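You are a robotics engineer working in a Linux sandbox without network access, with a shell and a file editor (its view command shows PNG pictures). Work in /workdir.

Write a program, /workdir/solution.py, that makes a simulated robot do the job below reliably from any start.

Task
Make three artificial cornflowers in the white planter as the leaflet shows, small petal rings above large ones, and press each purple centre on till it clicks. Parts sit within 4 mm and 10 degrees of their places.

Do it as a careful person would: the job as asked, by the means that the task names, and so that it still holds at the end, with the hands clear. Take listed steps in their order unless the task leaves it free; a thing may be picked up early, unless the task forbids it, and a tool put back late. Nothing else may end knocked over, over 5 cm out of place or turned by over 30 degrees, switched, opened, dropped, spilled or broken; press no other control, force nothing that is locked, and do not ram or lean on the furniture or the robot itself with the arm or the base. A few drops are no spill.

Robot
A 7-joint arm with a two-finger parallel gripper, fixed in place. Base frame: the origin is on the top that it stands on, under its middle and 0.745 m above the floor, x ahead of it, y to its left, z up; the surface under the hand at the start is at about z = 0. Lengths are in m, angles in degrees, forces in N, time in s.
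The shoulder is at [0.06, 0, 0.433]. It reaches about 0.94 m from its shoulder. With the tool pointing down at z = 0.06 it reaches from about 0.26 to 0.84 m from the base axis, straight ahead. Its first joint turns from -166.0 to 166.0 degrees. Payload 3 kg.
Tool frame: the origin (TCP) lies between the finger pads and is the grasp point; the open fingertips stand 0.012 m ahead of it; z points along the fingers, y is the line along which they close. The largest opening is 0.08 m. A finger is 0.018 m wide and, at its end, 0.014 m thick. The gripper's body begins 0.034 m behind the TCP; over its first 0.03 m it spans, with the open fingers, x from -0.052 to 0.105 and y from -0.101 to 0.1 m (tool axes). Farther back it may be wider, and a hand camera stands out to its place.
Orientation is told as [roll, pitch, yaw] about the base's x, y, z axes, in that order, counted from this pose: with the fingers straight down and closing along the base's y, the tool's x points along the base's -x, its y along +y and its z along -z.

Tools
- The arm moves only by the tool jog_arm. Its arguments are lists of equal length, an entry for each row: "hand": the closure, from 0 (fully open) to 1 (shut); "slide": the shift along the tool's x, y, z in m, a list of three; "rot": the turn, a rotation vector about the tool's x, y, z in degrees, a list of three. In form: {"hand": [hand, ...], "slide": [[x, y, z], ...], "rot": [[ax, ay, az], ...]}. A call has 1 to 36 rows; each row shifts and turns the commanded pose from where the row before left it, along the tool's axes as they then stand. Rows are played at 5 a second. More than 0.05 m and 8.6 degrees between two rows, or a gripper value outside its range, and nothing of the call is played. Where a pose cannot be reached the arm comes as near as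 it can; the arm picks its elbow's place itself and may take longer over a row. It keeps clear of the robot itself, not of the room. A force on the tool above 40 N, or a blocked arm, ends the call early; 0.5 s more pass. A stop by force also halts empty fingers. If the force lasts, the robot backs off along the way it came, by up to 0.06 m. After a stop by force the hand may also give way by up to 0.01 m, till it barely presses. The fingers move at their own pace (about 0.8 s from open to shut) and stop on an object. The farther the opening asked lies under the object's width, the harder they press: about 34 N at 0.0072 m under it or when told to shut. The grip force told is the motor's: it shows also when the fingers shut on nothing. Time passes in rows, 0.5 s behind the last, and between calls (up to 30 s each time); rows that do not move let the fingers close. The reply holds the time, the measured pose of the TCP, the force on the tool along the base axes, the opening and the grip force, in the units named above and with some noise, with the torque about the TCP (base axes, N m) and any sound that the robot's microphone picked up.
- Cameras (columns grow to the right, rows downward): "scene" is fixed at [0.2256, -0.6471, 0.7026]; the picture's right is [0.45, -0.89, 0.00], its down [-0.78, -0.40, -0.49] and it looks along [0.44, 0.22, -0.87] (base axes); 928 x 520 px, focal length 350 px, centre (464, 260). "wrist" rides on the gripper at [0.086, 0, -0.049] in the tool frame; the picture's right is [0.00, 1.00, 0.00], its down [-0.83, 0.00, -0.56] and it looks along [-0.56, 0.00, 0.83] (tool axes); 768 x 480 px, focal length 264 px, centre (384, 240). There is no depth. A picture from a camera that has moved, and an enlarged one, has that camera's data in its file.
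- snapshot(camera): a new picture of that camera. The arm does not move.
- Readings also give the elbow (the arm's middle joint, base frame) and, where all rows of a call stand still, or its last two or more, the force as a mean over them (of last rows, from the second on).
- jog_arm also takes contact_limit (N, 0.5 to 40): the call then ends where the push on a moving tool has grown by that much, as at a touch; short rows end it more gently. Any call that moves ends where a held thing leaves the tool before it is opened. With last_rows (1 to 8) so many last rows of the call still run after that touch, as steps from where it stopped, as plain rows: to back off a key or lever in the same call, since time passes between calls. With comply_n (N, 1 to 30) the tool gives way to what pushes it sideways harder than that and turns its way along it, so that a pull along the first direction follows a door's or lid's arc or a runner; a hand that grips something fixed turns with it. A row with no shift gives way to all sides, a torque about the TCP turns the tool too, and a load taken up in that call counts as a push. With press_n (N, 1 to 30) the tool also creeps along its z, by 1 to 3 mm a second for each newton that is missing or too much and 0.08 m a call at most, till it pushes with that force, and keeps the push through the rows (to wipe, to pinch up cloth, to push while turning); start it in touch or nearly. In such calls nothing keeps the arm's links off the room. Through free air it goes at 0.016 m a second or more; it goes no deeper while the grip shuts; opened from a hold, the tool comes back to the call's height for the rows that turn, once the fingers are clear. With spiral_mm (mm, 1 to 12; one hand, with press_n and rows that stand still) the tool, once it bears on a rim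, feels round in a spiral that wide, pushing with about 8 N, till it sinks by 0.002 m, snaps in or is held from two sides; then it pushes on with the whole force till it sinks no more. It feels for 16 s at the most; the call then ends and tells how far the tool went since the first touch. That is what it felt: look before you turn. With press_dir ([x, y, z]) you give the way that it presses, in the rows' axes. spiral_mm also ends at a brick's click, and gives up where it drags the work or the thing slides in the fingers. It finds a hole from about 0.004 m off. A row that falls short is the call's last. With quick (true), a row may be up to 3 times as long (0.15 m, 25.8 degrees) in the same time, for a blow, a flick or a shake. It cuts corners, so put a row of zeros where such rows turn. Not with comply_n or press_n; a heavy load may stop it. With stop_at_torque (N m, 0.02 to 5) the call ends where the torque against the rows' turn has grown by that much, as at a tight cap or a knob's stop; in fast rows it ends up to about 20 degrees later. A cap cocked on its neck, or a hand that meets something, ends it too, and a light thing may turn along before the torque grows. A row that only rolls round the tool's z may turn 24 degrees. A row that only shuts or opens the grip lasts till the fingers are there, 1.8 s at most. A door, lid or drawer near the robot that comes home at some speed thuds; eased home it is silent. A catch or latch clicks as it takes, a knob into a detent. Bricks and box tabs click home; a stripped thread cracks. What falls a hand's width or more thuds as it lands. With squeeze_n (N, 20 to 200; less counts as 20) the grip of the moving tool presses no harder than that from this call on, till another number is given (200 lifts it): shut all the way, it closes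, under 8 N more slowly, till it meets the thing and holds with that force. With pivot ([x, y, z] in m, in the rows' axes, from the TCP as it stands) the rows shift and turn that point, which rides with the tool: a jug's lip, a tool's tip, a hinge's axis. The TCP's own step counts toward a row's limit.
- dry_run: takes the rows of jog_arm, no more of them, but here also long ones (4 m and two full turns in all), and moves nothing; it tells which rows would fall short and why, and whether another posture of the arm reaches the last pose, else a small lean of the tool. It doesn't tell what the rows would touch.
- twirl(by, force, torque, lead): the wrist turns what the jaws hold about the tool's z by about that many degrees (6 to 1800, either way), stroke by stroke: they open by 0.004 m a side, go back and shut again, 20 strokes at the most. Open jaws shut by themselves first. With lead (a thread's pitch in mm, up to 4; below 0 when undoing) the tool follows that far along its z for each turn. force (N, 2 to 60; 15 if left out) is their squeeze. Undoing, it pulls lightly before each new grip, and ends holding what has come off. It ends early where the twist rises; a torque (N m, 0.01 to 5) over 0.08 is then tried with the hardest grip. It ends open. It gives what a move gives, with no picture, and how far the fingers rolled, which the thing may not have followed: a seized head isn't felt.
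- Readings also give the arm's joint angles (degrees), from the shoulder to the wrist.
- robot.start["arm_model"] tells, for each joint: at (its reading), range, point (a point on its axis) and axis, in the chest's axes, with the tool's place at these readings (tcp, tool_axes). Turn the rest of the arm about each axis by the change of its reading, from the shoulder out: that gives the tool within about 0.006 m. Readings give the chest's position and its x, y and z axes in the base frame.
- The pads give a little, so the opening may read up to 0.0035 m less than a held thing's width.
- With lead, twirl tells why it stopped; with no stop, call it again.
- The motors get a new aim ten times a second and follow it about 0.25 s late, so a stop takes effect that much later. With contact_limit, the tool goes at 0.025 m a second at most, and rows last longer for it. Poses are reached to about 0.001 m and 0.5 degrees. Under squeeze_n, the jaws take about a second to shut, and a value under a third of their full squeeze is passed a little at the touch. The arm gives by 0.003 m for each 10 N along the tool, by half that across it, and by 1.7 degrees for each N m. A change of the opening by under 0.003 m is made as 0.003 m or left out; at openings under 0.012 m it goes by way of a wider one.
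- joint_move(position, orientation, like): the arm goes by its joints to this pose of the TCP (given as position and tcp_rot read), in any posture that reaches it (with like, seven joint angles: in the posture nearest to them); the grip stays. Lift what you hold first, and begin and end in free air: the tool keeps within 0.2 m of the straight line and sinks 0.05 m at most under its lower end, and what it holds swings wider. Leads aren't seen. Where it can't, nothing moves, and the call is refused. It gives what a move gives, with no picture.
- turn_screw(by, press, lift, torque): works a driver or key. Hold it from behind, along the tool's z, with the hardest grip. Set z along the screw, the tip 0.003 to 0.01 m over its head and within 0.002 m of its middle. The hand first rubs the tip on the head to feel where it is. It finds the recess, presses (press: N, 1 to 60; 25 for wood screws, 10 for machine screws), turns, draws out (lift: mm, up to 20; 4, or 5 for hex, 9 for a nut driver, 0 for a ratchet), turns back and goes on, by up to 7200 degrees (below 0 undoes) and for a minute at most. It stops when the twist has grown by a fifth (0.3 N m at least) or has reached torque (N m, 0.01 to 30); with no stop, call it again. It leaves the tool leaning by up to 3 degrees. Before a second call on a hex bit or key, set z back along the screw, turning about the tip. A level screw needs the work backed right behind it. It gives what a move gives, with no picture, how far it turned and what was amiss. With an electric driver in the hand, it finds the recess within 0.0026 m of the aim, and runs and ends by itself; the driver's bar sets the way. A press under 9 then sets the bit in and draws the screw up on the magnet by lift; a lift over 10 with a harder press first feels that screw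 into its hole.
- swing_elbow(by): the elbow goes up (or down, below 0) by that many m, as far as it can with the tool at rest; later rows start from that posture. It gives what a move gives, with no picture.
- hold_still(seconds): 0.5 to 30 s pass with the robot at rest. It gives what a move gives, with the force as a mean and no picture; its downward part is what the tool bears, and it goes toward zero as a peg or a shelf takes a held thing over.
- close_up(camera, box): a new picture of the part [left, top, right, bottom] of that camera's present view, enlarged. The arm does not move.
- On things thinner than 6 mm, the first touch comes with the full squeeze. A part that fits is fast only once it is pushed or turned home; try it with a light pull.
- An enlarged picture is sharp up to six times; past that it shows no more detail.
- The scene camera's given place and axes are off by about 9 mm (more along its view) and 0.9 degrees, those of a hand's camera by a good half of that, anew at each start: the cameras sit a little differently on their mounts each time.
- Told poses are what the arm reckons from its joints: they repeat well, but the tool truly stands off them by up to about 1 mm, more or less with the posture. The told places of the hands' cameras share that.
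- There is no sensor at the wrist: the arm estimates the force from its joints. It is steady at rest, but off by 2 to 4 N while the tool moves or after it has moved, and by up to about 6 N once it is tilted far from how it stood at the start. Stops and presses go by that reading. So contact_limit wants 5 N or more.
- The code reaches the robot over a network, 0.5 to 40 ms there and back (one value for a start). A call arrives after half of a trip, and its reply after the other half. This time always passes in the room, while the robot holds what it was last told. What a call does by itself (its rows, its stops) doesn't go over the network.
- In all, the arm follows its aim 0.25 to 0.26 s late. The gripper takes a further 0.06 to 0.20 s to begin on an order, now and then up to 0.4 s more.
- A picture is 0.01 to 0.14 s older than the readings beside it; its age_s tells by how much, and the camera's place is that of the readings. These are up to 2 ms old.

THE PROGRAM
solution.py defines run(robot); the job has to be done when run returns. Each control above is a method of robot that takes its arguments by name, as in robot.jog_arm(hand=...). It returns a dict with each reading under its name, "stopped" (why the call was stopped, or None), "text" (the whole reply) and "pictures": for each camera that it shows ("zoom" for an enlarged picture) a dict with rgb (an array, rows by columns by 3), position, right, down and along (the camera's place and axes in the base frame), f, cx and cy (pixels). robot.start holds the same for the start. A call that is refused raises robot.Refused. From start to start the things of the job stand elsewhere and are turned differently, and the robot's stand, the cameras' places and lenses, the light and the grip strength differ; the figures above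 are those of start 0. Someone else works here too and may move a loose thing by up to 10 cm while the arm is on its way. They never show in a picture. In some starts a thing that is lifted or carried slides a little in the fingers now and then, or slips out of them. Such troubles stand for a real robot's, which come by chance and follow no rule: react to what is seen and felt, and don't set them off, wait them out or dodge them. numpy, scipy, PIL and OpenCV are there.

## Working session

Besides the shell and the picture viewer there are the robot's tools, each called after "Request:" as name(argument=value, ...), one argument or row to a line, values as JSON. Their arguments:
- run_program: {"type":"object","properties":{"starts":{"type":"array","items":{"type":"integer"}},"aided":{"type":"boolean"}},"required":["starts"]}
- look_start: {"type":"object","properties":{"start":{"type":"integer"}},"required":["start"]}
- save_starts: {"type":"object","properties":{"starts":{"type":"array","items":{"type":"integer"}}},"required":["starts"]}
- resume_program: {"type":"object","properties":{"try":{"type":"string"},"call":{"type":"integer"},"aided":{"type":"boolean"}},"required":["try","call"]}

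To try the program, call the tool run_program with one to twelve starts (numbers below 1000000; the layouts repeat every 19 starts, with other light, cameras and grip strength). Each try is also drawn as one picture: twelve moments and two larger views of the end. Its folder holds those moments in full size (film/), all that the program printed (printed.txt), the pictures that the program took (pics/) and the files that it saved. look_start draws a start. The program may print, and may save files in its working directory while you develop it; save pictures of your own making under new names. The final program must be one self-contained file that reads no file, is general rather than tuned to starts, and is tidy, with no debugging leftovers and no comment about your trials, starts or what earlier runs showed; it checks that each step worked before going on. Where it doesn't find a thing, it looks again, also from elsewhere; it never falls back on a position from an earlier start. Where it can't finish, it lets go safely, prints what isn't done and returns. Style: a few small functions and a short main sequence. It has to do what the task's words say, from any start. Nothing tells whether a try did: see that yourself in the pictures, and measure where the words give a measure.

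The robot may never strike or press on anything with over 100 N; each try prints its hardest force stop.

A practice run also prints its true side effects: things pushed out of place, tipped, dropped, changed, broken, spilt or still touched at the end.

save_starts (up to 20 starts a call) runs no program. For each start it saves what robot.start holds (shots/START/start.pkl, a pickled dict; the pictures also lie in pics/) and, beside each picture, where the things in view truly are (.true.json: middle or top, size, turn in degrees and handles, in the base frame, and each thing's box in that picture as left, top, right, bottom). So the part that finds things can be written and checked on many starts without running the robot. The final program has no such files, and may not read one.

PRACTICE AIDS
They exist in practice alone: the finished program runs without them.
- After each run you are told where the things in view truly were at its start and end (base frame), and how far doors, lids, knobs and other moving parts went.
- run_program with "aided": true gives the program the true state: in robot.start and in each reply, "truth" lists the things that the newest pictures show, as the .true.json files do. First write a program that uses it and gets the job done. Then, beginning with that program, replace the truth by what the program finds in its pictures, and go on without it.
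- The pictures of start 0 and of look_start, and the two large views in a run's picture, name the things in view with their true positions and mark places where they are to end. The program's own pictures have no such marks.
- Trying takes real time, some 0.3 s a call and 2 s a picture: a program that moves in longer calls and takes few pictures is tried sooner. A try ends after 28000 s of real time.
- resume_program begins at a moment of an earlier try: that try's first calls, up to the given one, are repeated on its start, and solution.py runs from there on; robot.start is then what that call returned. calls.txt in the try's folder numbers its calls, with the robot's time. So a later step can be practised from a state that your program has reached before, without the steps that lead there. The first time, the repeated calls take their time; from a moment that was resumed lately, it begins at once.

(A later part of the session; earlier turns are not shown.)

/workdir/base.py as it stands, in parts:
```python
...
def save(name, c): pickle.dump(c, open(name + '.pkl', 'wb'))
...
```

Request:
run_program(
  starts=[100,101,102,103,104,105,106,107,108,109,110,112],
)

```text
start 100: the program ran to its end; ended at 1652 s after 964 calls; force stops 0; side effects: none; picture: runs/039_start100/film.png
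truly, at the start (base frame, m): flower planter middle [0.418, -0.302, 0.029], turned 2.0 degrees; short flower stem middle [0.14, -0.226, 0.073], turned -5.0 degrees; leaf pair middle [0.079, -0.291, 0.024], turned 3.0 degrees; flower cup middle [0.05, -0.409, 0.033], turned -5.0 degrees; large blue petal ring middle [0.765, -0.248, 0.015], turned -2.0 degrees; small blue petal ring middle [0.625, -0.331, 0.016], turned -2.0 degrees; long flower stem middle [0.213, -0.234, 0.091], turned -5.0 degrees; leaf pair middle [0.19, -0.3, 0.024], turned -11.0 degrees; flower cup middle [0.125, -0.415, 0.033], turned -5.0 degrees; large yellow petal ring middle [0.655, -0.244, 0.015], turned -2.0 degrees; small yellow petal ring middle [0.777, -0.337, 0.016], turned -2.0 degrees; short flower stem middle [0.066, -0.22, 0.073], turned -5.0 degrees; leaf pair middle [0.13, -0.351, 0.024], turned -2.0 degrees; flower cup middle [0.2, -0.421, 0.033], turned -5.0 degrees; pink bud ring middle [0.701, -0.354, 0.02], turned -2.0 degrees; flower centre middle [0.623, -0.426, 0.017], turned -2.0 degrees
truly, at the end (base frame, m): flower planter middle [0.418, -0.302, 0.029], turned 2.0 degrees; short flower stem middle [0.51, -0.298, 0.085], turned 45.0 degrees; leaf pair middle [0.078, -0.292, 0.024], turned 3.0 degrees; flower cup middle [0.049, -0.41, 0.033], turned -5.0 degrees; large blue petal ring middle [0.765, -0.248, 0.015], turned -2.0 degrees; small blue petal ring middle [0.625, -0.331, 0.016], turned -2.0 degrees; long flower stem middle [0.418, -0.302, 0.103], turned 2.0 degrees; leaf pair middle [0.206, -0.315, 0.015], turned 59.0 degrees; flower cup middle [0.124, -0.416, 0.033], turned -5.0 degrees; large yellow petal ring middle [0.655, -0.244, 0.015], turned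 -2.0 degrees; small yellow petal ring middle [0.777, -0.337, 0.016], turned -2.0 degrees; short flower stem middle [0.257, -0.355, 0.008], turned -171.0 degrees; leaf pair middle [0.129, -0.351, 0.024], turned -2.0 degrees; flower cup middle [0.199, -0.422, 0.033], turned -5.0 degrees; pink bud ring middle [0.701, -0.354, 0.02], turned -2.0 degrees; flower centre middle [0.623, -0.426, 0.017], turned -2.0 degrees
Adding the short stem to flower 1: the short stem slipped out of the fingers.
Adding the short stem to flower 1: there is no room for the hand.
Adding the short stem to flower 1: there is no room for the hand.
Adding the short stem to flower 1: there is no room for the hand.
Adding the short stem to flower 1: there is no room for the hand.
Adding the short stem to flower 1: there is no room for the hand.
Adding the short stem to flower 1: the short stem lay awkwardly and had to be moved.
Adding the short stem to flower 1: the fingers met something.
Adding the short stem to flower 1: there is no room for the hand.
Adding the short stem to flower 1: there is no room for the hand.
Not done: Adding the short stem to flower 1.
Flower 1 still lacks: short stem, leaf pair, cup, large blue ring, small blue ring, centre.
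Flower 2 still lacks: leaf pair, cup, large yellow ring, small yellow ring, centre.
Flower 3 still lacks: leaf pair, cup, pink bud ring, centre.

start 101: the program ran to its end; ended at 1373 s after 947 calls; force stops 0; side effects: none; picture: runs/039_start101/film.png
truly, at the start (base frame, m): flower planter middle [0.417, -0.307, 0.029], turned 19.0 degrees; short flower stem middle [0.135, -0.23, 0.073], turned 0.0 degrees; leaf pair middle [0.079, -0.299, 0.024], turned 8.0 degrees; flower cup middle [0.059, -0.419, 0.033], turned 0.0 degrees; large blue petal ring middle [0.763, -0.249, 0.015], turned -1.0 degrees; small blue petal ring middle [0.625, -0.335, 0.016], turned -1.0 degrees; long flower stem middle [0.208, -0.233, 0.091], turned 0.0 degrees; leaf pair middle [0.191, -0.3, 0.024], turned -6.0 degrees; flower cup middle [0.134, -0.42, 0.033], turned 0.0 degrees; large yellow petal ring middle [0.653, -0.248, 0.015], turned -1.0 degrees; small yellow petal ring middle [0.777, -0.337, 0.016], turned -1.0 degrees; short flower stem middle [0.06, -0.229, 0.073], turned 0.0 degrees; leaf pair middle [0.135, -0.355, 0.024], turned 3.0 degrees; flower cup middle [0.209, -0.42, 0.033], turned 0.0 degrees; pink bud ring middle [0.701, -0.356, 0.02], turned -1.0 degrees; flower centre middle [0.625, -0.43, 0.017], turned -1.0 degrees
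truly, at the end (base frame, m): flower planter middle [0.417, -0.307, 0.029], turned 19.0 degrees; short flower stem middle [0.504, -0.277, 0.085], turned 35.0 degrees; leaf pair middle [0.504, -0.277, 0.096], turned 53.0 degrees; flower cup middle [0.504, -0.277, 0.162], turned 35.0 degrees; large blue petal ring middle [0.329, -0.338, 0.168], turned -92.0 degrees; small blue petal ring middle [0.329, -0.337, 0.178], turned -130.0 degrees; long flower stem middle [0.417, -0.308, 0.103], turned 16.0 degrees; leaf pair middle [0.33, -0.338, 0.096], turned 42.0 degrees; flower cup middle [0.417, -0.308, 0.197], turned 43.0 degrees; large yellow petal ring middle [0.417, -0.308, 0.203], turned -53.0 degrees; small yellow petal ring middle [0.417, -0.308, 0.213], turned -14.0 degrees; short flower stem middle [0.33, -0.337, 0.085], turned 0.0 degrees; leaf pair middle [0.417, -0.308, 0.118], turned 4.0 degrees; flower cup middle [0.33, -0.338, 0.162], turned 17.0 degrees; pink bud ring middle [0.504, -0.278, 0.173], turned -21.0 degrees; flower centre middle [0.33, -0.338, 0.188], turned -12.0 degrees
Flower 1 is complete.
Flower 2 is complete.
Flower 3 is complete.

start 102: the program ran to its end; ended at 1803 s after 1221 calls; force stops 0; side effects: none; picture: runs/039_start102/film.png
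truly, at the start (base frame, m): flower planter middle [0.432, -0.325, 0.029], turned -1.0 degrees; short flower stem middle [0.149, -0.218, 0.073], turned 1.0 degrees; leaf pair middle [0.094, -0.289, 0.024], turned 9.0 degrees; flower cup middle [0.076, -0.409, 0.033], turned 1.0 degrees; large blue petal ring middle [0.766, -0.252, 0.015], turned 0.0 degrees; small blue petal ring middle [0.629, -0.34, 0.016], turned 0.0 degrees; long flower stem middle [0.222, -0.22, 0.091], turned 1.0 degrees; leaf pair middle [0.206, -0.288, 0.024], turned -5.0 degrees; flower cup middle [0.151, -0.408, 0.033], turned 1.0 degrees; large yellow petal ring middle [0.656, -0.252, 0.015], turned 0.0 degrees; small yellow petal ring middle [0.781, -0.34, 0.016], turned 0.0 degrees; short flower stem middle [0.074, -0.219, 0.073], turned 1.0 degrees; leaf pair middle [0.151, -0.343, 0.024], turned 4.0 degrees; flower cup middle [0.226, -0.407, 0.033], turned 1.0 degrees; pink bud ring middle [0.705, -0.36, 0.02], turned 0.0 degrees; flower centre middle [0.63, -0.435, 0.017], turned 0.0 degrees
truly, at the end (base frame, m): flower planter middle [0.432, -0.325, 0.029], turned -1.0 degrees; short flower stem middle [0.34, -0.323, 0.085], turned -76.0 degrees; leaf pair middle [0.524, -0.326, 0.096], turned 34.0 degrees; flower cup middle [0.524, -0.326, 0.162], turned 74.0 degrees; large blue petal ring middle [0.34, -0.324, 0.168], turned -82.0 degrees; small blue petal ring middle [0.34, -0.323, 0.178], turned 137.0 degrees; long flower stem middle [0.432, -0.324, 0.103], turned -2.0 degrees; leaf pair middle [0.34, -0.323, 0.096], turned 25.0 degrees; flower cup middle [0.432, -0.324, 0.197], turned 26.0 degrees; large yellow petal ring middle [0.432, -0.325, 0.203], turned -75.0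 degrees; small yellow petal ring middle [0.432, -0.324, 0.213], turned -14.0 degrees; short flower stem middle [0.524, -0.326, 0.085], turned 54.0 degrees; leaf pair middle [0.431, -0.324, 0.118], turned -17.0 degrees; flower cup middle [0.34, -0.323, 0.162], turned 14.0 degrees; pink bud ring middle [0.524, -0.325, 0.173], turned 31.0 degrees; flower centre middle [0.34, -0.323, 0.188], turned 2.0 degrees
Adding the short stem to flower 3: the short stem slipped out of the fingers.
Adding the short stem to flower 1: the short stem lay awkwardly and had to be moved.
Adding the leaf pair to flower 3: the leaf pair slipped out of the fingers.
Checking flower 3: a flower was leaning.
Flower 1 is complete.
Flower 2 is complete.
Flower 3 is complete.

start 103: the program ran to its end; ended at 1448 s after 967 calls; force stops 0; side effects: none; picture: runs/039_start103/film.png
truly, at the start (base frame, m): flower planter middle [0.408, -0.329, 0.029], turned 3.0 degrees; short flower stem middle [0.135, -0.245, 0.073], turned 0.0 degrees; leaf pair middle [0.079, -0.315, 0.024], turned 8.0 degrees; flower cup middle [0.06, -0.435, 0.033], turned 0.0 degrees; large blue petal ring middle [0.75, -0.233, 0.015], turned -1.0 degrees; small blue petal ring middle [0.613, -0.319, 0.016], turned -1.0 degrees; long flower stem middle [0.208, -0.247, 0.091], turned 0.0 degrees; leaf pair middle [0.191, -0.315, 0.024], turned -6.0 degrees; flower cup middle [0.135, -0.435, 0.033], turned 0.0 degrees; large yellow petal ring middle [0.64, -0.232, 0.015], turned -1.0 degrees; small yellow petal ring middle [0.765, -0.321, 0.016], turned -1.0 degrees; short flower stem middle [0.06, -0.245, 0.073], turned 0.0 degrees; leaf pair middle [0.135, -0.37, 0.024], turned 3.0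 degrees; flower cup middle [0.21, -0.435, 0.033], turned 0.0 degrees; pink bud ring middle [0.689, -0.341, 0.02], turned -1.0 degrees; flower centre middle [0.612, -0.414, 0.017], turned -1.0 degrees
truly, at the end (base frame, m): flower planter middle [0.408, -0.329, 0.029], turned 3.0 degrees; short flower stem middle [0.499, -0.325, 0.085], turned 33.0 degrees; leaf pair middle [0.499, -0.325, 0.096], turned 38.0 degrees; flower cup middle [0.499, -0.325, 0.162], turned 78.0 degrees; large blue petal ring middle [0.315, -0.335, 0.168], turned -158.0 degrees; small blue petal ring middle [0.316, -0.334, 0.178], turned 142.0 degrees; long flower stem middle [0.408, -0.329, 0.103], turned 3.0 degrees; leaf pair middle [0.316, -0.334, 0.096], turned 28.0 degrees; flower cup middle [0.407, -0.329, 0.197], turned 46.0 degrees; large yellow petal ring middle [0.407, -0.329, 0.203], turned -123.0 degrees; small yellow petal ring middle [0.408, -0.329, 0.213], turned -8.0 degrees; short flower stem middle [0.316, -0.334, 0.085], turned -6.0 degrees; leaf pair middle [0.407, -0.329, 0.118], turned -12.0 degrees; flower cup middle [0.316, -0.334, 0.162], turned -11.0 degrees; pink bud ring middle [0.499, -0.325, 0.173], turned 8.0 degrees; flower centre middle [0.316, -0.334, 0.188], turned -20.0 degrees
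Flower 1 is complete.
Flower 2 is complete.
Flower 3 is complete.

start 104: the program ran to its end; ended at 1566 s after 1077 calls; force stops 0; side effects: none; picture: runs/039_start104/film.png
truly, at the start (base frame, m): flower planter middle [0.42, -0.309, 0.029], turned 1.0 degrees; short flower stem middle [0.135, -0.245, 0.073], turned 0.0 degrees; leaf pair middle [0.079, -0.315, 0.024], turned 8.0 degrees; flower cup middle [0.06, -0.435, 0.033], turned 0.0 degrees; large blue petal ring middle [0.766, -0.252, 0.015], turned 0.0 degrees; small blue petal ring middle [0.629, -0.34, 0.016], turned 0.0 degrees; long flower stem middle [0.208, -0.248, 0.091], turned 0.0 degrees; leaf pair middle [0.191, -0.315, 0.024], turned -6.0 degrees; flower cup middle [0.135, -0.435, 0.033], turned 0.0 degrees; large yellow petal ring middle [0.656, -0.252, 0.015], turned 0.0 degrees; small yellow petal ring middle [0.781, -0.34, 0.016], turned 0.0 degrees; short flower stem middle [0.06, -0.245, 0.073], turned 0.0 degrees; leaf pair middle [0.135, -0.37, 0.024], turned 3.0 degrees; flower cup middle [0.21, -0.435, 0.033], turned 0.0 degrees; pink bud ring middle [0.705, -0.36, 0.02], turned 0.0 degrees; flower centre middle [0.63, -0.435, 0.017], turned 0.0 degrees
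truly, at the end (base frame, m): flower planter middle [0.42, -0.309, 0.029], turned 1.0 degrees; short flower stem middle [0.512, -0.307, 0.085], turned 46.0 degrees; leaf pair middle [0.512, -0.307, 0.096], turned 37.0 degrees; flower cup middle [0.512, -0.307, 0.162], turned 46.0 degrees; large blue petal ring middle [0.329, -0.312, 0.168], turned -34.0 degrees; small blue petal ring middle [0.328, -0.311, 0.178], turned 144.0 degrees; long flower stem middle [0.42, -0.309, 0.103], turned 15.0 degrees; leaf pair middle [0.328, -0.311, 0.096], turned 26.0 degrees; flower cup middle [0.42, -0.309, 0.197], turned 38.0 degrees; large yellow petal ring middle [0.42, -0.31, 0.203], turned -65.0 degrees; small yellow petal ring middle [0.42, -0.309, 0.213], turned -13.0 degrees; short flower stem middle [0.328, -0.311, 0.085], turned -13.0 degrees; leaf pair middle [0.42, -0.309, 0.118], turned -14.0 degrees; flower cup middle [0.328, -0.311, 0.162], turned 32.0 degrees; pink bud ring middle [0.512, -0.306, 0.173], turned 24.0 degrees; flower centre middle [0.328, -0.311, 0.188], turned -10.0 degrees
Adding the cup to flower 3: the cup slipped out of the fingers.
Adding the large blue ring to flower 1: the large blue ring did not go on.
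Adding the large blue ring to flower 1: the large blue ring did not go on.
Checking flower 1: a flower was leaning.
Flower 1 is complete.
Flower 2 is complete.
Flower 3 is complete.

start 105: the program ran to its end; ended at 1480 s after 977 calls; force stops 0; side effects: none; picture: runs/039_start105/film.png
truly, at the start (base frame, m): flower planter middle [0.419, -0.324, 0.029], turned -29.0 degrees; short flower stem middle [0.141, -0.223, 0.073], turned -1.0 degrees; leaf pair middle [0.083, -0.292, 0.024], turned 7.0 degrees; flower cup middle [0.061, -0.411, 0.033], turned -1.0 degrees; large blue petal ring middle [0.766, -0.252, 0.015], turned 0.0 degrees; small blue petal ring middle [0.629, -0.34, 0.016], turned 0.0 degrees; long flower stem middle [0.213, -0.227, 0.091], turned -1.0 degrees; leaf pair middle [0.195, -0.295, 0.024], turned -7.0 degrees; flower cup middle [0.136, -0.413, 0.033], turned -1.0 degrees; large yellow petal ring middle [0.656, -0.252, 0.015], turned 0.0 degrees; small yellow petal ring middle [0.781, -0.34, 0.016], turned 0.0 degrees; short flower stem middle [0.066, -0.222, 0.073], turned -1.0 degrees; leaf pair middle [0.138, -0.348, 0.024], turned 2.0 degrees; flower cup middle [0.211, -0.415, 0.033], turned -1.0 degrees; pink bud ring middle [0.705, -0.36, 0.02], turned 0.0 degrees; flower centre middle [0.63, -0.435, 0.017], turned 0.0 degrees
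truly, at the end (base frame, m): flower planter middle [0.419, -0.324, 0.029], turned -29.0 degrees; short flower stem middle [0.499, -0.369, 0.085], turned 27.0 degrees; leaf pair middle [0.499, -0.369, 0.096], turned 6.0 degrees; flower cup middle [0.499, -0.369, 0.162], turned 43.0 degrees; large blue petal ring middle [0.338, -0.28, 0.168], turned -79.0 degrees; small blue petal ring middle [0.338, -0.279, 0.178], turned 147.0 degrees; long flower stem middle [0.418, -0.324, 0.103], turned 1.0 degrees; leaf pair middle [0.338, -0.279, 0.096], turned -4.0 degrees; flower cup middle [0.418, -0.324, 0.197], turned 41.0 degrees; large yellow petal ring middle [0.419, -0.325, 0.203], turned -77.0 degrees; small yellow petal ring middle [0.418, -0.325, 0.213], turned -19.0 degrees; short flower stem middle [0.339, -0.279, 0.085], turned -40.0 degrees; leaf pair middle [0.418, -0.324, 0.118], turned -45.0 degrees; flower cup middle [0.339, -0.279, 0.162], turned 20.0 degrees; pink bud ring middle [0.499, -0.369, 0.173], turned -15.0 degrees; flower centre middle [0.339, -0.279, 0.188], turned -18.0 degrees
Flower 1 is complete.
Flower 2 is complete.
Flower 3 is complete.

start 106: the program ran to its end; ended at 1749 s after 1146 calls; force stops 0; side effects: none; picture: runs/039_start106/film.png
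truly, at the start (base frame, m): flower planter middle [0.425, -0.323, 0.029], turned 2.0 degrees; short flower stem middle [0.146, -0.26, 0.073], turned 0.0 degrees; leaf pair middle [0.09, -0.33, 0.024], turned 8.0 degrees; flower cup middle [0.071, -0.45, 0.033], turned 0.0 degrees; large blue petal ring middle [0.766, -0.252, 0.015], turned 0.0 degrees; small blue petal ring middle [0.629, -0.34, 0.016], turned 0.0 degrees; long flower stem middle [0.218, -0.262, 0.091], turned 0.0 degrees; leaf pair middle [0.202, -0.329, 0.024], turned -6.0 degrees; flower cup middle [0.146, -0.45, 0.033], turned 0.0 degrees; large yellow petal ring middle [0.656, -0.252, 0.015], turned 0.0 degrees; small yellow petal ring middle [0.781, -0.34, 0.016], turned 0.0 degrees; short flower stem middle [0.071, -0.26, 0.073], turned 0.0 degrees; leaf pair middle [0.146, -0.385, 0.024], turned 3.0 degrees; flower cup middle [0.221, -0.449, 0.033], turned 0.0 degrees; pink bud ring middle [0.706, -0.36, 0.02], turned 0.0 degrees; flower centre middle [0.63, -0.435, 0.017], turned 0.0 degrees
truly, at the end (base frame, m): flower planter middle [0.425, -0.323, 0.029], turned 2.0 degrees; short flower stem middle [0.516, -0.319, 0.085], turned 32.0 degrees; leaf pair middle [0.516, -0.319, 0.096], turned 38.0 degrees; flower cup middle [0.516, -0.319, 0.162], turned 78.0 degrees; large blue petal ring middle [0.334, -0.328, 0.168], turned -79.0 degrees; small blue petal ring middle [0.333, -0.328, 0.178], turned 136.0 degrees; long flower stem middle [0.425, -0.323, 0.103], turned 20.0 degrees; leaf pair middle [0.333, -0.327, 0.096], turned 27.0 degrees; flower cup middle [0.425, -0.323, 0.197], turned 46.0 degrees; large yellow petal ring middle [0.426, -0.324, 0.203], turned -63.0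 degrees; small yellow petal ring middle [0.425, -0.323, 0.213], turned -16.0 degrees; short flower stem middle [0.333, -0.327, 0.085], turned -8.0 degrees; leaf pair middle [0.425, -0.323, 0.118], turned -12.0 degrees; flower cup middle [0.333, -0.327, 0.162], turned 2.0 degrees; pink bud ring middle [0.516, -0.319, 0.173], turned 11.0 degrees; flower centre middle [0.333, -0.327, 0.188], turned -2.0 degrees
Adding the centre to flower 3: the centre slipped out of the fingers.
Adding the centre to flower 3: the centre lay awkwardly and had to be moved.
Checking flower 2: a flower was leaning.
Flower 1 is complete.
Flower 2 is complete.
Flower 3 is complete.

start 107: the program ran to its end; ended at 1457 s after 973 calls; force stops 0; side effects: none; picture: runs/039_start107/film.png
truly, at the start (base frame, m): flower planter middle [0.425, -0.345, 0.029], turned 22.0 degrees; short flower stem middle [0.137, -0.241, 0.073], turned -3.0 degrees; leaf pair middle [0.077, -0.308, 0.024], turned 5.0 degrees; flower cup middle [0.052, -0.427, 0.033], turned -3.0 degrees; large blue petal ring middle [0.766, -0.252, 0.015], turned 0.0 degrees; small blue petal ring middle [0.629, -0.34, 0.016], turned 0.0 degrees; long flower stem middle [0.209, -0.247, 0.091], turned -3.0 degrees; leaf pair middle [0.189, -0.314, 0.024], turned -9.0 degrees; flower cup middle [0.127, -0.431, 0.033], turned -3.0 degrees; large yellow petal ring middle [0.656, -0.252, 0.015], turned 0.0 degrees; small yellow petal ring middle [0.781, -0.34, 0.016], turned 0.0 degrees; short flower stem middle [0.062, -0.237, 0.073], turned -3.0 degrees; leaf pair middle [0.13, -0.366, 0.024], turned 0.0 degrees; flower cup middle [0.202, -0.435, 0.033], turned -3.0 degrees; pink bud ring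 middle [0.706, -0.36, 0.02], turned 0.0 degrees; flower centre middle [0.63, -0.435, 0.017], turned 0.0 degrees
truly, at the end (base frame, m): flower planter middle [0.425, -0.345, 0.029], turned 22.0 degrees; short flower stem middle [0.51, -0.311, 0.085], turned 37.0 degrees; leaf pair middle [0.51, -0.311, 0.096], turned 57.0 degrees; flower cup middle [0.51, -0.311, 0.162], turned 37.0 degrees; large blue petal ring middle [0.34, -0.381, 0.168], turned -86.0 degrees; small blue petal ring middle [0.34, -0.38, 0.178], turned 166.0 degrees; long flower stem middle [0.425, -0.345, 0.103], turned 11.0 degrees; leaf pair middle [0.339, -0.38, 0.096], turned 47.0 degrees; flower cup middle [0.425, -0.346, 0.197], turned 48.0 degrees; large yellow petal ring middle [0.425, -0.347, 0.203], turned -61.0 degrees; small yellow petal ring middle [0.425, -0.346, 0.213], turned -11.0 degrees; leaf pair middle [0.425, -0.346, 0.118], turned 9.0 degrees; flower cup middle [0.34, -0.38, 0.162], turned 8.0 degrees; pink bud ring middle [0.51, -0.312, 0.173], turned -21.0 degrees; flower centre middle [0.34, -0.38, 0.188], turned -8.0 degrees; flower centre middle [0.424, -0.346, 0.223], turned -37.0 degrees
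Checking flower 1: a flower was leaning.
Flower 1 is complete.
Flower 2 is complete.
Flower 3 is complete.

start 108: the program ran to its end; ended at 1907 s after 1238 calls; force stops 0; side effects: none; picture: runs/039_start108/film.png
truly, at the start (base frame, m): flower planter middle [0.418, -0.317, 0.029], turned 5.0 degrees; short flower stem middle [0.14, -0.234, 0.073], turned -1.0 degrees; leaf pair middle [0.084, -0.303, 0.024], turned 7.0 degrees; flower cup middle [0.063, -0.423, 0.033], turned -1.0 degrees; large blue petal ring middle [0.76, -0.242, 0.015], turned 2.0 degrees; small blue petal ring middle [0.625, -0.334, 0.016], turned 2.0 degrees; long flower stem middle [0.213, -0.237, 0.091], turned -1.0 degrees; leaf pair middle [0.196, -0.304, 0.024], turned -7.0 degrees; flower cup middle [0.138, -0.424, 0.033], turned -1.0 degrees; large yellow petal ring middle [0.65, -0.245, 0.015], turned 2.0 degrees; small yellow petal ring middle [0.777, -0.329, 0.016], turned 2.0 degrees; short flower stem middle [0.065, -0.233, 0.073], turned -1.0 degrees; leaf pair middle [0.139, -0.359, 0.024], turned 2.0 degrees; flower cup middle [0.213, -0.425, 0.033], turned -1.0 degrees; pink bud ring middle [0.702, -0.351, 0.02], turned 2.0 degrees; flower centre middle [0.629, -0.428, 0.017], turned 2.0 degrees
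truly, at the end (base frame, m): flower planter middle [0.418, -0.317, 0.029], turned 5.0 degrees; short flower stem middle [0.51, -0.309, 0.085], turned 31.0 degrees; leaf pair middle [0.51, -0.308, 0.096], turned 40.0 degrees; flower cup middle [0.51, -0.309, 0.162], turned 81.0 degrees; large blue petal ring middle [0.327, -0.326, 0.168], turned -91.0 degrees; small blue petal ring middle [0.629, -0.335, 0.016], turned 2.0 degrees; long flower stem middle [0.418, -0.317, 0.103], turned 13.0 degrees; leaf pair middle [0.327, -0.325, 0.096], turned 30.0 degrees; flower cup middle [0.418, -0.317, 0.197], turned 42.0 degrees; large yellow petal ring middle [0.582, -0.281, 0.013], turned 152.0 degrees; small yellow petal ring middle [0.781, -0.331, 0.016], turned 2.0 degrees; short flower stem middle [0.327, -0.325, 0.085], turned -9.0 degrees; leaf pair middle [0.418, -0.317, 0.118], turned -8.0 degrees; flower cup middle [0.327, -0.325, 0.162], turned 5.0 degrees; pink bud ring middle [0.706, -0.353, 0.02], turned 2.0 degrees; flower centre middle [0.633, -0.43, 0.017], turned 1.0 degrees
Adding the large yellow ring to flower 2: the large yellow ring slipped out of the fingers.
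Adding the large yellow ring to flower 2: the large yellow ring slipped out of the fingers.
Adding the large yellow ring to flower 2: there is no room for the hand.
Adding the large yellow ring to flower 2: the large yellow ring lay awkwardly and had to be moved.
Adding the large yellow ring to flower 2: there is no room for the hand.
Adding the large yellow ring to flower 2: there is no room for the hand.
Adding the large yellow ring to flower 2: there is no room for the hand.
Adding the large yellow ring to flower 2: there is no room for the hand.
Adding the large yellow ring to flower 2: there is no room for the hand.
Adding the large yellow ring to flower 2: there is no room for the hand.
Not done: Adding the large yellow ring to flower 2.
Flower 1 still lacks: small blue ring, centre.
Flower 2 still lacks: large yellow ring, small yellow ring, centre.
Flower 3 still lacks: pink bud ring, centre.

start 109: the program ran to its end; ended at 1495 s after 1021 calls; force stops 0; side effects: none; picture: runs/039_start109/film.png
truly, at the start (base frame, m): flower planter middle [0.407, -0.297, 0.029], turned 1.0 degrees; short flower stem middle [0.135, -0.245, 0.073], turned 0.0 degrees; leaf pair middle [0.079, -0.315, 0.024], turned 8.0 degrees; flower cup middle [0.06, -0.435, 0.033], turned 0.0 degrees; large blue petal ring middle [0.762, -0.239, 0.015], turned 4.0 degrees; small blue petal ring middle [0.632, -0.337, 0.016], turned 4.0 degrees; long flower stem middle [0.208, -0.248, 0.091], turned 0.0 degrees; leaf pair middle [0.191, -0.315, 0.024], turned -6.0 degrees; flower cup middle [0.135, -0.435, 0.033], turned 0.0 degrees; large yellow petal ring middle [0.652, -0.247, 0.015], turned 4.0 degrees; small yellow petal ring middle [0.783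, -0.325, 0.016], turned 4.0 degrees; short flower stem middle [0.06, -0.245, 0.073], turned 0.0 degrees; leaf pair middle [0.135, -0.37, 0.024], turned 3.0 degrees; flower cup middle [0.21, -0.435, 0.033], turned 0.0 degrees; pink bud ring middle [0.71, -0.351, 0.02], turned 4.0 degrees; flower centre middle [0.64, -0.432, 0.017], turned 4.0 degrees
truly, at the end (base frame, m): flower planter middle [0.407, -0.297, 0.029], turned 1.0 degrees; short flower stem middle [0.499, -0.296, 0.085], turned 50.0 degrees; leaf pair middle [0.5, -0.296, 0.096], turned 40.0 degrees; flower cup middle [0.499, -0.296, 0.162], turned 78.0 degrees; large blue petal ring middle [0.314, -0.299, 0.168], turned -140.0 degrees; small blue petal ring middle [0.315, -0.299, 0.178], turned -121.0 degrees; long flower stem middle [0.407, -0.297, 0.103], turned 20.0 degrees; leaf pair middle [0.315, -0.298, 0.096], turned 26.0 degrees; flower cup middle [0.407, -0.296, 0.197], turned 46.0 degrees; large yellow petal ring middle [0.407, -0.297, 0.203], turned -66.0 degrees; small yellow petal ring middle [0.407, -0.296, 0.213], turned -6.0 degrees; short flower stem middle [0.315, -0.298, 0.085], turned -5.0 degrees; leaf pair middle [0.407, -0.296, 0.118], turned -14.0 degrees; flower cup middle [0.315, -0.298, 0.162], turned 24.0 degrees; pink bud ring middle [0.5, -0.296, 0.173], turned 18.0 degrees; flower centre middle [0.315, -0.298, 0.188], turned -10.0 degrees
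Adding the short stem to flower 1: the short stem did not go on.
Checking flower 1: a flower was leaning.
Checking flower 2: a flower was leaning.
Flower 1 is complete.
Flower 2 is complete.
Flower 3 is complete.

start 110: the program ran to its end; ended at 1431 s after 975 calls; force stops 0; side effects: none; picture: runs/039_start110/film.png
truly, at the start (base frame, m): flower planter middle [0.425, -0.354, 0.029], turned -6.0 degrees; short flower stem middle [0.135, -0.239, 0.073], turned 0.0 degrees; leaf pair middle [0.08, -0.309, 0.024], turned 8.0 degrees; flower cup middle [0.062, -0.429, 0.033], turned 0.0 degrees; large blue petal ring middle [0.762, -0.248, 0.015], turned 2.0 degrees; small blue petal ring middle [0.629, -0.342, 0.016], turned 2.0 degrees; long flower stem middle [0.208, -0.24, 0.091], turned 0.0 degrees; leaf pair middle [0.192, -0.308, 0.024], turned -6.0 degrees; flower cup middle [0.137, -0.429, 0.033], turned 0.0 degrees; large yellow petal ring middle [0.652, -0.253, 0.015], turned 2.0 degrees; small yellow petal ring middle [0.781, -0.336, 0.016], turned 2.0 degrees; short flower stem middle [0.06, -0.239, 0.073], turned 0.0 degrees; leaf pair middle [0.136, -0.364, 0.024], turned 3.0 degrees; flower cup middle [0.212, -0.428, 0.033], turned 0.0 degrees; pink bud ring middle [0.706, -0.359, 0.02], turned 2.0 degrees; flower centre middle [0.634, -0.437, 0.017], turned 2.0 degrees
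truly, at the end (base frame, m): flower planter middle [0.425, -0.354, 0.029], turned -6.0 degrees; short flower stem middle [0.517, -0.363, 0.085], turned 37.0 degrees; leaf pair middle [0.517, -0.363, 0.096], turned 29.0 degrees; flower cup middle [0.517, -0.363, 0.162], turned 67.0 degrees; large blue petal ring middle [0.333, -0.346, 0.168], turned -85.0 degrees; small blue petal ring middle [0.333, -0.345, 0.178], turned 178.0 degrees; long flower stem middle [0.425, -0.354, 0.103], turned 4.0 degrees; leaf pair middle [0.333, -0.345, 0.096], turned 19.0 degrees; flower cup middle [0.425, -0.354, 0.197], turned 40.0 degrees; large yellow petal ring middle [0.425, -0.355, 0.203], turned -79.0 degrees; small yellow petal ring middle [0.425, -0.354, 0.213], turned -9.0 degrees; short flower stem middle [0.333, -0.344, 0.085], turned -9.0 degrees; leaf pair middle [0.425, -0.354, 0.118], turned -21.0 degrees; flower cup middle [0.333, -0.345, 0.162], turned 9.0 degrees; pink bud ring middle [0.517, -0.363, 0.173], turned 3.0 degrees; flower centre middle [0.333, -0.345, 0.188], turned -14.0 degrees
Checking flower 3: a flower was leaning.
Flower 1 is complete.
Flower 2 is complete.
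Flower 3 is complete.

start 112: the program ran to its end; ended at 1362 s after 930 calls; force stops 0; side effects: none; picture: runs/039_start112/film.png
truly, at the start (base frame, m): flower planter middle [0.423, -0.349, 0.029], turned -5.0 degrees; short flower stem middle [0.143, -0.216, 0.073], turned 0.0 degrees; leaf pair middle [0.087, -0.286, 0.024], turned 8.0 degrees; flower cup middle [0.069, -0.406, 0.033], turned 0.0 degrees; large blue petal ring middle [0.766, -0.252, 0.015], turned 0.0 degrees; small blue petal ring middle [0.629, -0.34, 0.016], turned 0.0 degrees; long flower stem middle [0.215, -0.218, 0.091], turned 0.0 degrees; leaf pair middle [0.199, -0.285, 0.024], turned -6.0 degrees; flower cup middle [0.144, -0.406, 0.033], turned 0.0 degrees; large yellow petal ring middle [0.656, -0.252, 0.015], turned 0.0 degrees; small yellow petal ring middle [0.781, -0.34, 0.016], turned 0.0 degrees; short flower stem middle [0.068, -0.216, 0.073], turned 0.0 degrees; leaf pair middle [0.143, -0.341, 0.024], turned 3.0 degrees; flower cup middle [0.219, -0.405, 0.033], turned 0.0 degrees; pink bud ring middle [0.705, -0.36, 0.02], turned 0.0 degrees; flower centre middle [0.63, -0.435, 0.017], turned 0.0 degrees
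truly, at the end (base frame, m): flower planter middle [0.423, -0.349, 0.029], turned -5.0 degrees; short flower stem middle [0.515, -0.356, 0.085], turned 40.0 degrees; leaf pair middle [0.515, -0.356, 0.096], turned 31.0 degrees; flower cup middle [0.515, -0.356, 0.162], turned 71.0 degrees; large blue petal ring middle [0.331, -0.342, 0.168], turned -73.0 degrees; small blue petal ring middle [0.331, -0.341, 0.178], turned -179.0 degrees; long flower stem middle [0.423, -0.349, 0.103], turned -5.0 degrees; leaf pair middle [0.331, -0.341, 0.096], turned 20.0 degrees; flower cup middle [0.423, -0.349, 0.197], turned 22.0 degrees; large yellow petal ring middle [0.423, -0.35, 0.203], turned -87.0 degrees; small yellow petal ring middle [0.423, -0.349, 0.213], turned -8.0 degrees; short flower stem middle [0.331, -0.341, 0.085], turned -12.0 degrees; leaf pair middle [0.423, -0.349, 0.118], turned -20.0 degrees; flower cup middle [0.331, -0.341, 0.162], turned 10.0 degrees; pink bud ring middle [0.516, -0.357, 0.173], turned 9.0 degrees; flower centre middle [0.331, -0.341, 0.188], turned -13.0 degrees
Flower 1 is complete.
Flower 2 is complete.
Flower 3 is complete.
```

```bash
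cd /workdir; md5sum solution.py sol.py; ls runs/039_start101; ls runs/039_start101/film; ls runs/039_start101/pics | tail -6
```

```text
73452a706874ff992785c91345c1cd7b  solution.py
73452a706874ff992785c91345c1cd7b  sol.py
calls.txt
film
film.png
pics
printed.txt
solution.py
00_0s.png
01_39s.png
02_90s.png
03_154s.png
04_231s.png
05_325s.png
06_463s.png
07_634s.png
08_823s.png
09_1014s.png
10_1188s.png
11_1373s.png
993_zoom.json
993_zoom.png
996_zoom.json
996_zoom.png
998_zoom.json
998_zoom.png
```

```bash
cd /workdir && md5sum solution.py sol.py && wc -l solution.py && ls runs | tail -20 && ls runs/039_start110 runs/039_start110/film | head -40 && for d in runs/039_*; do echo "== $d"; tail -4 $d/printed.txt; done
```

```text
73452a706874ff992785c91345c1cd7b  solution.py
73452a706874ff992785c91345c1cd7b  sol.py
1471 solution.py
035_start90
036_start91
036_start93
036_start94
036_start95
037_start83
037_start87
038_start83
039_start100
039_start101
039_start102
039_start103
039_start104
039_start105
039_start106
039_start107
039_start108
039_start109
039_start110
039_start112
runs/039_start110:
calls.txt
film
film.png
pics
printed.txt
solution.py

runs/039_start110/film:
00_0s.png
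01_39s.png
02_102s.png
03_150s.png
04_226s.png
05_359s.png
06_493s.png
07_752s.png
08_879s.png
09_1027s.png
10_1265s.png
11_1431s.png
== runs/039_start100
Not done: Adding the short stem to flower 1.
Flower 1 still lacks: short stem, leaf pair, cup, large blue ring, small blue ring, centre.
Flower 2 still lacks: leaf pair, cup, large yellow ring, small yellow ring, centre.
Flower 3 still lacks: leaf pair, cup, pink bud ring, centre.
== runs/039_start101
Flower 1 is complete.
Flower 2 is complete.
Flower 3 is complete.
== runs/039_start102
Checking flower 3: a flower was leaning.
Flower 1 is complete.
Flower 2 is complete.
Flower 3 is complete.
== runs/039_start103
Flower 1 is complete.
Flower 2 is complete.
Flower 3 is complete.
== runs/039_start104
Checking flower 1: a flower was leaning.
Flower 1 is complete.
Flower 2 is complete.
Flower 3 is complete.
== runs/039_start105
Flower 1 is complete.
Flower 2 is complete.
Flower 3 is complete.
== runs/039_start106
Checking flower 2: a flower was leaning.
Flower 1 is complete.
Flower 2 is complete.
Flower 3 is complete.
== runs/039_start107
Checking flower 1: a flower was leaning.
Flower 1 is complete.
Flower 2 is complete.
Flower 3 is complete.
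== runs/039_start108
Not done: Adding the large yellow ring to flower 2.
Flower 1 still lacks: small blue ring, centre.
Flower 2 still lacks: large yellow ring, small yellow ring, centre.
Flower 3 still lacks: pink bud ring, centre.
== runs/039_start109
Checking flower 2: a flower was leaning.
Flower 1 is complete.
Flower 2 is complete.
Flower 3 is complete.
== runs/039_start110
Checking flower 3: a flower was leaning.
Flower 1 is complete.
Flower 2 is complete.
Flower 3 is complete.
== runs/039_start112
Flower 1 is complete.
Flower 2 is complete.
Flower 3 is complete.
```

```bash
cd /workdir && python3 -c "
from PIL import Image, ImageDraw
import glob
im=Image.open('runs/039_start110/film.png'); print(im.size)
ds=['102','103','104','105','106','107','108','109','110','112']
W,H=im.size
tiles=[]
for s in ds:
    f=Image.open(f'runs/039_start{s}/film.png').convert('RGB'); print(s,f.size)
"
cat runs/039_start104/printed.txt | tail -20; grep -n "leaning" solution.py
```

```text
(1280, 1000)
102 (1280, 1000)
103 (1280, 1000)
104 (1280, 1000)
105 (1280, 1000)
106 (1280, 1000)
107 (1280, 1000)
108 (1280, 1000)
109 (1280, 1000)
110 (1280, 1000)
112 (1280, 1000)
Adding the cup to flower 3: the cup slipped out of the fingers.
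Adding the large blue ring to flower 1: the large blue ring did not go on.
Adding the large blue ring to flower 1: the large blue ring did not go on.
Checking flower 1: a flower was leaning.
Flower 1 is complete.
Flower 2 is complete.
Flower 3 is complete.
1414:        raise Trouble('a flower was leaning')
```

View /workdir/runs/039_start110/film.png

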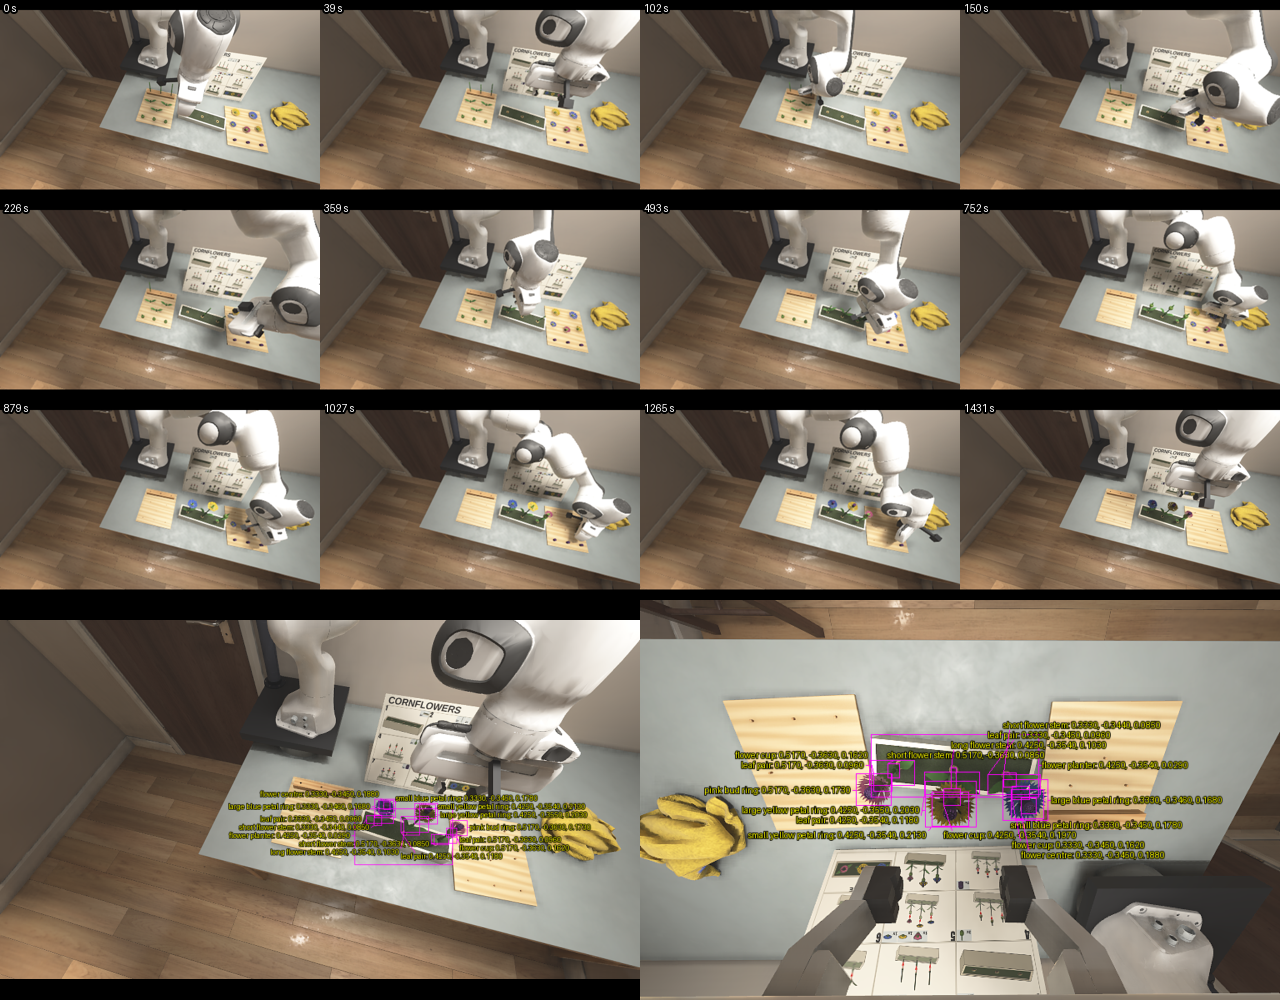

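```bash
cd /workdir && sed -n 1385,1471p solution.py && for s in 100 101 102 103 104 105 106 107 108 109 110 112; do echo "== $s"; cat runs/039_start$s/printed.txt | grep -v "is complete"; done; for s in 83 87; do echo "== $s"; cat runs/037_start$s/printed.txt | grep -v "is complete"; done
python3 -c "
from PIL import Image, ImageDraw
import glob
ds=['101','102','103','104','105','106','107','108','109','110','112','100']
out=Image.new('RGB',(1536,1280))
for i,s in enumerate(ds):
    p=sorted(glob.glob(f'runs/039_start{s}/pics/*wrist.png'))[-1]
    f=Image.open(p).convert('RGB').resize((512,320),Image.LANCZOS)
    ImageDraw.Draw(f).text((5,5),s,fill=(255,0,0))
    out.paste(f,((i%3)*512,(i//3)*320))
out.save('/tmp/ends039.png')
"
```

```text
    bench.stacks[k].append(shape)


def turn_leaves(arm, bench, attempt):
    """Checks which way all leaves point, and pushes back a pair that has been turned."""
    seats, turns = [bench.seat(k, 1, LEAF) for k in range(3)], np.arange(-90, 90, 1.5)
    views = close_views(arm, bench, np.vstack([surface(LEAF, seat) for seat in seats]), .02)
    for k, seat in enumerate(seats):
        shifts = grid(*[(-.0015, 0, .0015)] * 2, [0])
        error = turns[np.argmax([sum(match(LEAF, spun(seat, turn), views, shifts, 1.6 * MM)).max() for turn in turns])]
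        if abs(error) > 5:
            push = np.clip(error + 3 * np.sign(error), -28, 28)
            shove(arm, bench, plan_push(arm, bench, k, spun(seat, error), spun(seat, error - push)))
            raise Trouble('a pair of leaves had been turned')


def straighten(arm, bench, attempt, k):
    """Checks that flower k stands upright, and if not draws it there by its centre, for stem and cup have play."""
    pose = seated(arm, bench, k, CENTRE, len(bench.stacks[k]) - 1)
    if not pose:
        raise Trouble('a centre is not in its place')
    if np.linalg.norm(along(pose, .008)[:2] - bench.sockets[k][:2]) > .0018 + .0002 * attempt:
        held = holding(CENTRE.hold, 0, CENTRE.hold.ahead * MM)
        tool = tool_on_flower(arm, bench, k, along(pose, .013) - .013 * UP, held)
        arm.grip(opening_for(CENTRE) - .006)
        arm.travel(tool, bench.level())
        close_on(arm, bench, tool, Part(CENTRE, pose))
        arm.creep(Pose(np.r_[bench.sockets[k][:2], tool.p[2]], tool.R), .001)
        let_go(arm, opening_for(CENTRE) - .006)
        raise Trouble('a flower was leaning')


def look_round(arm, bench, attempt):
    if not attempt:
        locate_planter(arm, bench)
    survey(arm, bench)


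def leave(arm, bench, attempt):
    if arm.part:
        set_down(arm, bench)
    arm.travel(STATIONS[0], max(bench.level(), SURVEY_LEVEL))


def withdraw(arm):
    """Takes the hand up out of whatever it was doing."""
    if not arm.part:
        arm.grip(min(arm.reading['width'] + .02, .08))
    arm.creep(shifted(arm.pose, .05 * UP), .005, 12)


def persist(arm, bench, task, step, *args):
    """Does a step till it goes through without trouble, looking for the planter anew before each repeat."""
    for attempt in range(ATTEMPTS):
        try:
            if attempt:
                withdraw(arm)
                locate_planter(arm, bench)
            step(arm, bench, attempt, *args)
            return True
        except (Trouble, arm.robot.Refused, ValueError, cv2.error) as trouble:
            print(f'{task}: {trouble}.')
    print(f'Not done: {task}.')
    return False


def assemble(arm, bench, steps):
    """Does steps of the leaflet and then checks the leaves; tells whether all parts went on."""
    if all(persist(arm, bench, f'Adding the {shape.name} to flower {k + 1}', add_part, k, shape) for k, shape in steps):
        persist(arm, bench, 'Checking the leaves', turn_leaves)
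        return True


def report(bench):
    for k, stack in enumerate(bench.stacks):
        lacking = [shape.name for flower, shape in STEPS if flower == k][len(stack):]
        print(f'Flower {k + 1} still lacks: {", ".join(lacking)}.' if lacking else f'Flower {k + 1} is complete.')


def run(robot):
    arm, bench = Arm(robot), Bench()
    found = persist(arm, bench, 'Finding the parts', look_round)
    if found and assemble(arm, bench, STALKS) and assemble(arm, bench, HEADS):
        for k in range(3):
            persist(arm, bench, f'Checking flower {k + 1}', straighten, k)
    persist(arm, bench, 'Clearing the hand', leave)
    report(bench)
== 100
Adding the short stem to flower 1: the short stem slipped out of the fingers.
Adding the short stem to flower 1: there is no room for the hand.
Adding the short stem to flower 1: there is no room for the hand.
Adding the short stem to flower 1: there is no room for the hand.
Adding the short stem to flower 1: there is no room for the hand.
Adding the short stem to flower 1: there is no room for the hand.
Adding the short stem to flower 1: the short stem lay awkwardly and had to be moved.
Adding the short stem to flower 1: the fingers met something.
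Adding the short stem to flower 1: there is no room for the hand.
Adding the short stem to flower 1: there is no room for the hand.
Not done: Adding the short stem to flower 1.
Flower 1 still lacks: short stem, leaf pair, cup, large blue ring, small blue ring, centre.
Flower 2 still lacks: leaf pair, cup, large yellow ring, small yellow ring, centre.
Flower 3 still lacks: leaf pair, cup, pink bud ring, centre.
== 101
== 102
Adding the short stem to flower 3: the short stem slipped out of the fingers.
Adding the short stem to flower 1: the short stem lay awkwardly and had to be moved.
Adding the leaf pair to flower 3: the leaf pair slipped out of the fingers.
Checking flower 3: a flower was leaning.
== 103
== 104
Adding the cup to flower 3: the cup slipped out of the fingers.
Adding the large blue ring to flower 1: the large blue ring did not go on.
Adding the large blue ring to flower 1: the large blue ring did not go on.
Checking flower 1: a flower was leaning.
== 105
== 106
Adding the centre to flower 3: the centre slipped out of the fingers.
Adding the centre to flower 3: the centre lay awkwardly and had to be moved.
Checking flower 2: a flower was leaning.
== 107
Checking flower 1: a flower was leaning.
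== 108
Adding the large yellow ring to flower 2: the large yellow ring slipped out of the fingers.
Adding the large yellow ring to flower 2: the large yellow ring slipped out of the fingers.
Adding the large yellow ring to flower 2: there is no room for the hand.
Adding the large yellow ring to flower 2: the large yellow ring lay awkwardly and had to be moved.
Adding the large yellow ring to flower 2: there is no room for the hand.
Adding the large yellow ring to flower 2: there is no room for the hand.
Adding the large yellow ring to flower 2: there is no room for the hand.
Adding the large yellow ring to flower 2: there is no room for the hand.
Adding the large yellow ring to flower 2: there is no room for the hand.
Adding the large yellow ring to flower 2: there is no room for the hand.
Not done: Adding the large yellow ring to flower 2.
Flower 1 still lacks: small blue ring, centre.
Flower 2 still lacks: large yellow ring, small yellow ring, centre.
Flower 3 still lacks: pink bud ring, centre.
== 109
Adding the short stem to flower 1: the short stem did not go on.
Checking flower 1: a flower was leaning.
Checking flower 2: a flower was leaning.
== 110
Checking flower 3: a flower was leaning.
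== 112
== 83
Checking flower 1: a flower was leaning.
Checking flower 1: a flower was leaning.
Checking flower 3: a flower was leaning.
== 87
Adding the leaf pair to flower 2: the leaf pair did not go on.
Checking flower 1: a flower was leaning.
Checking flower 3: a flower was leaning.
```

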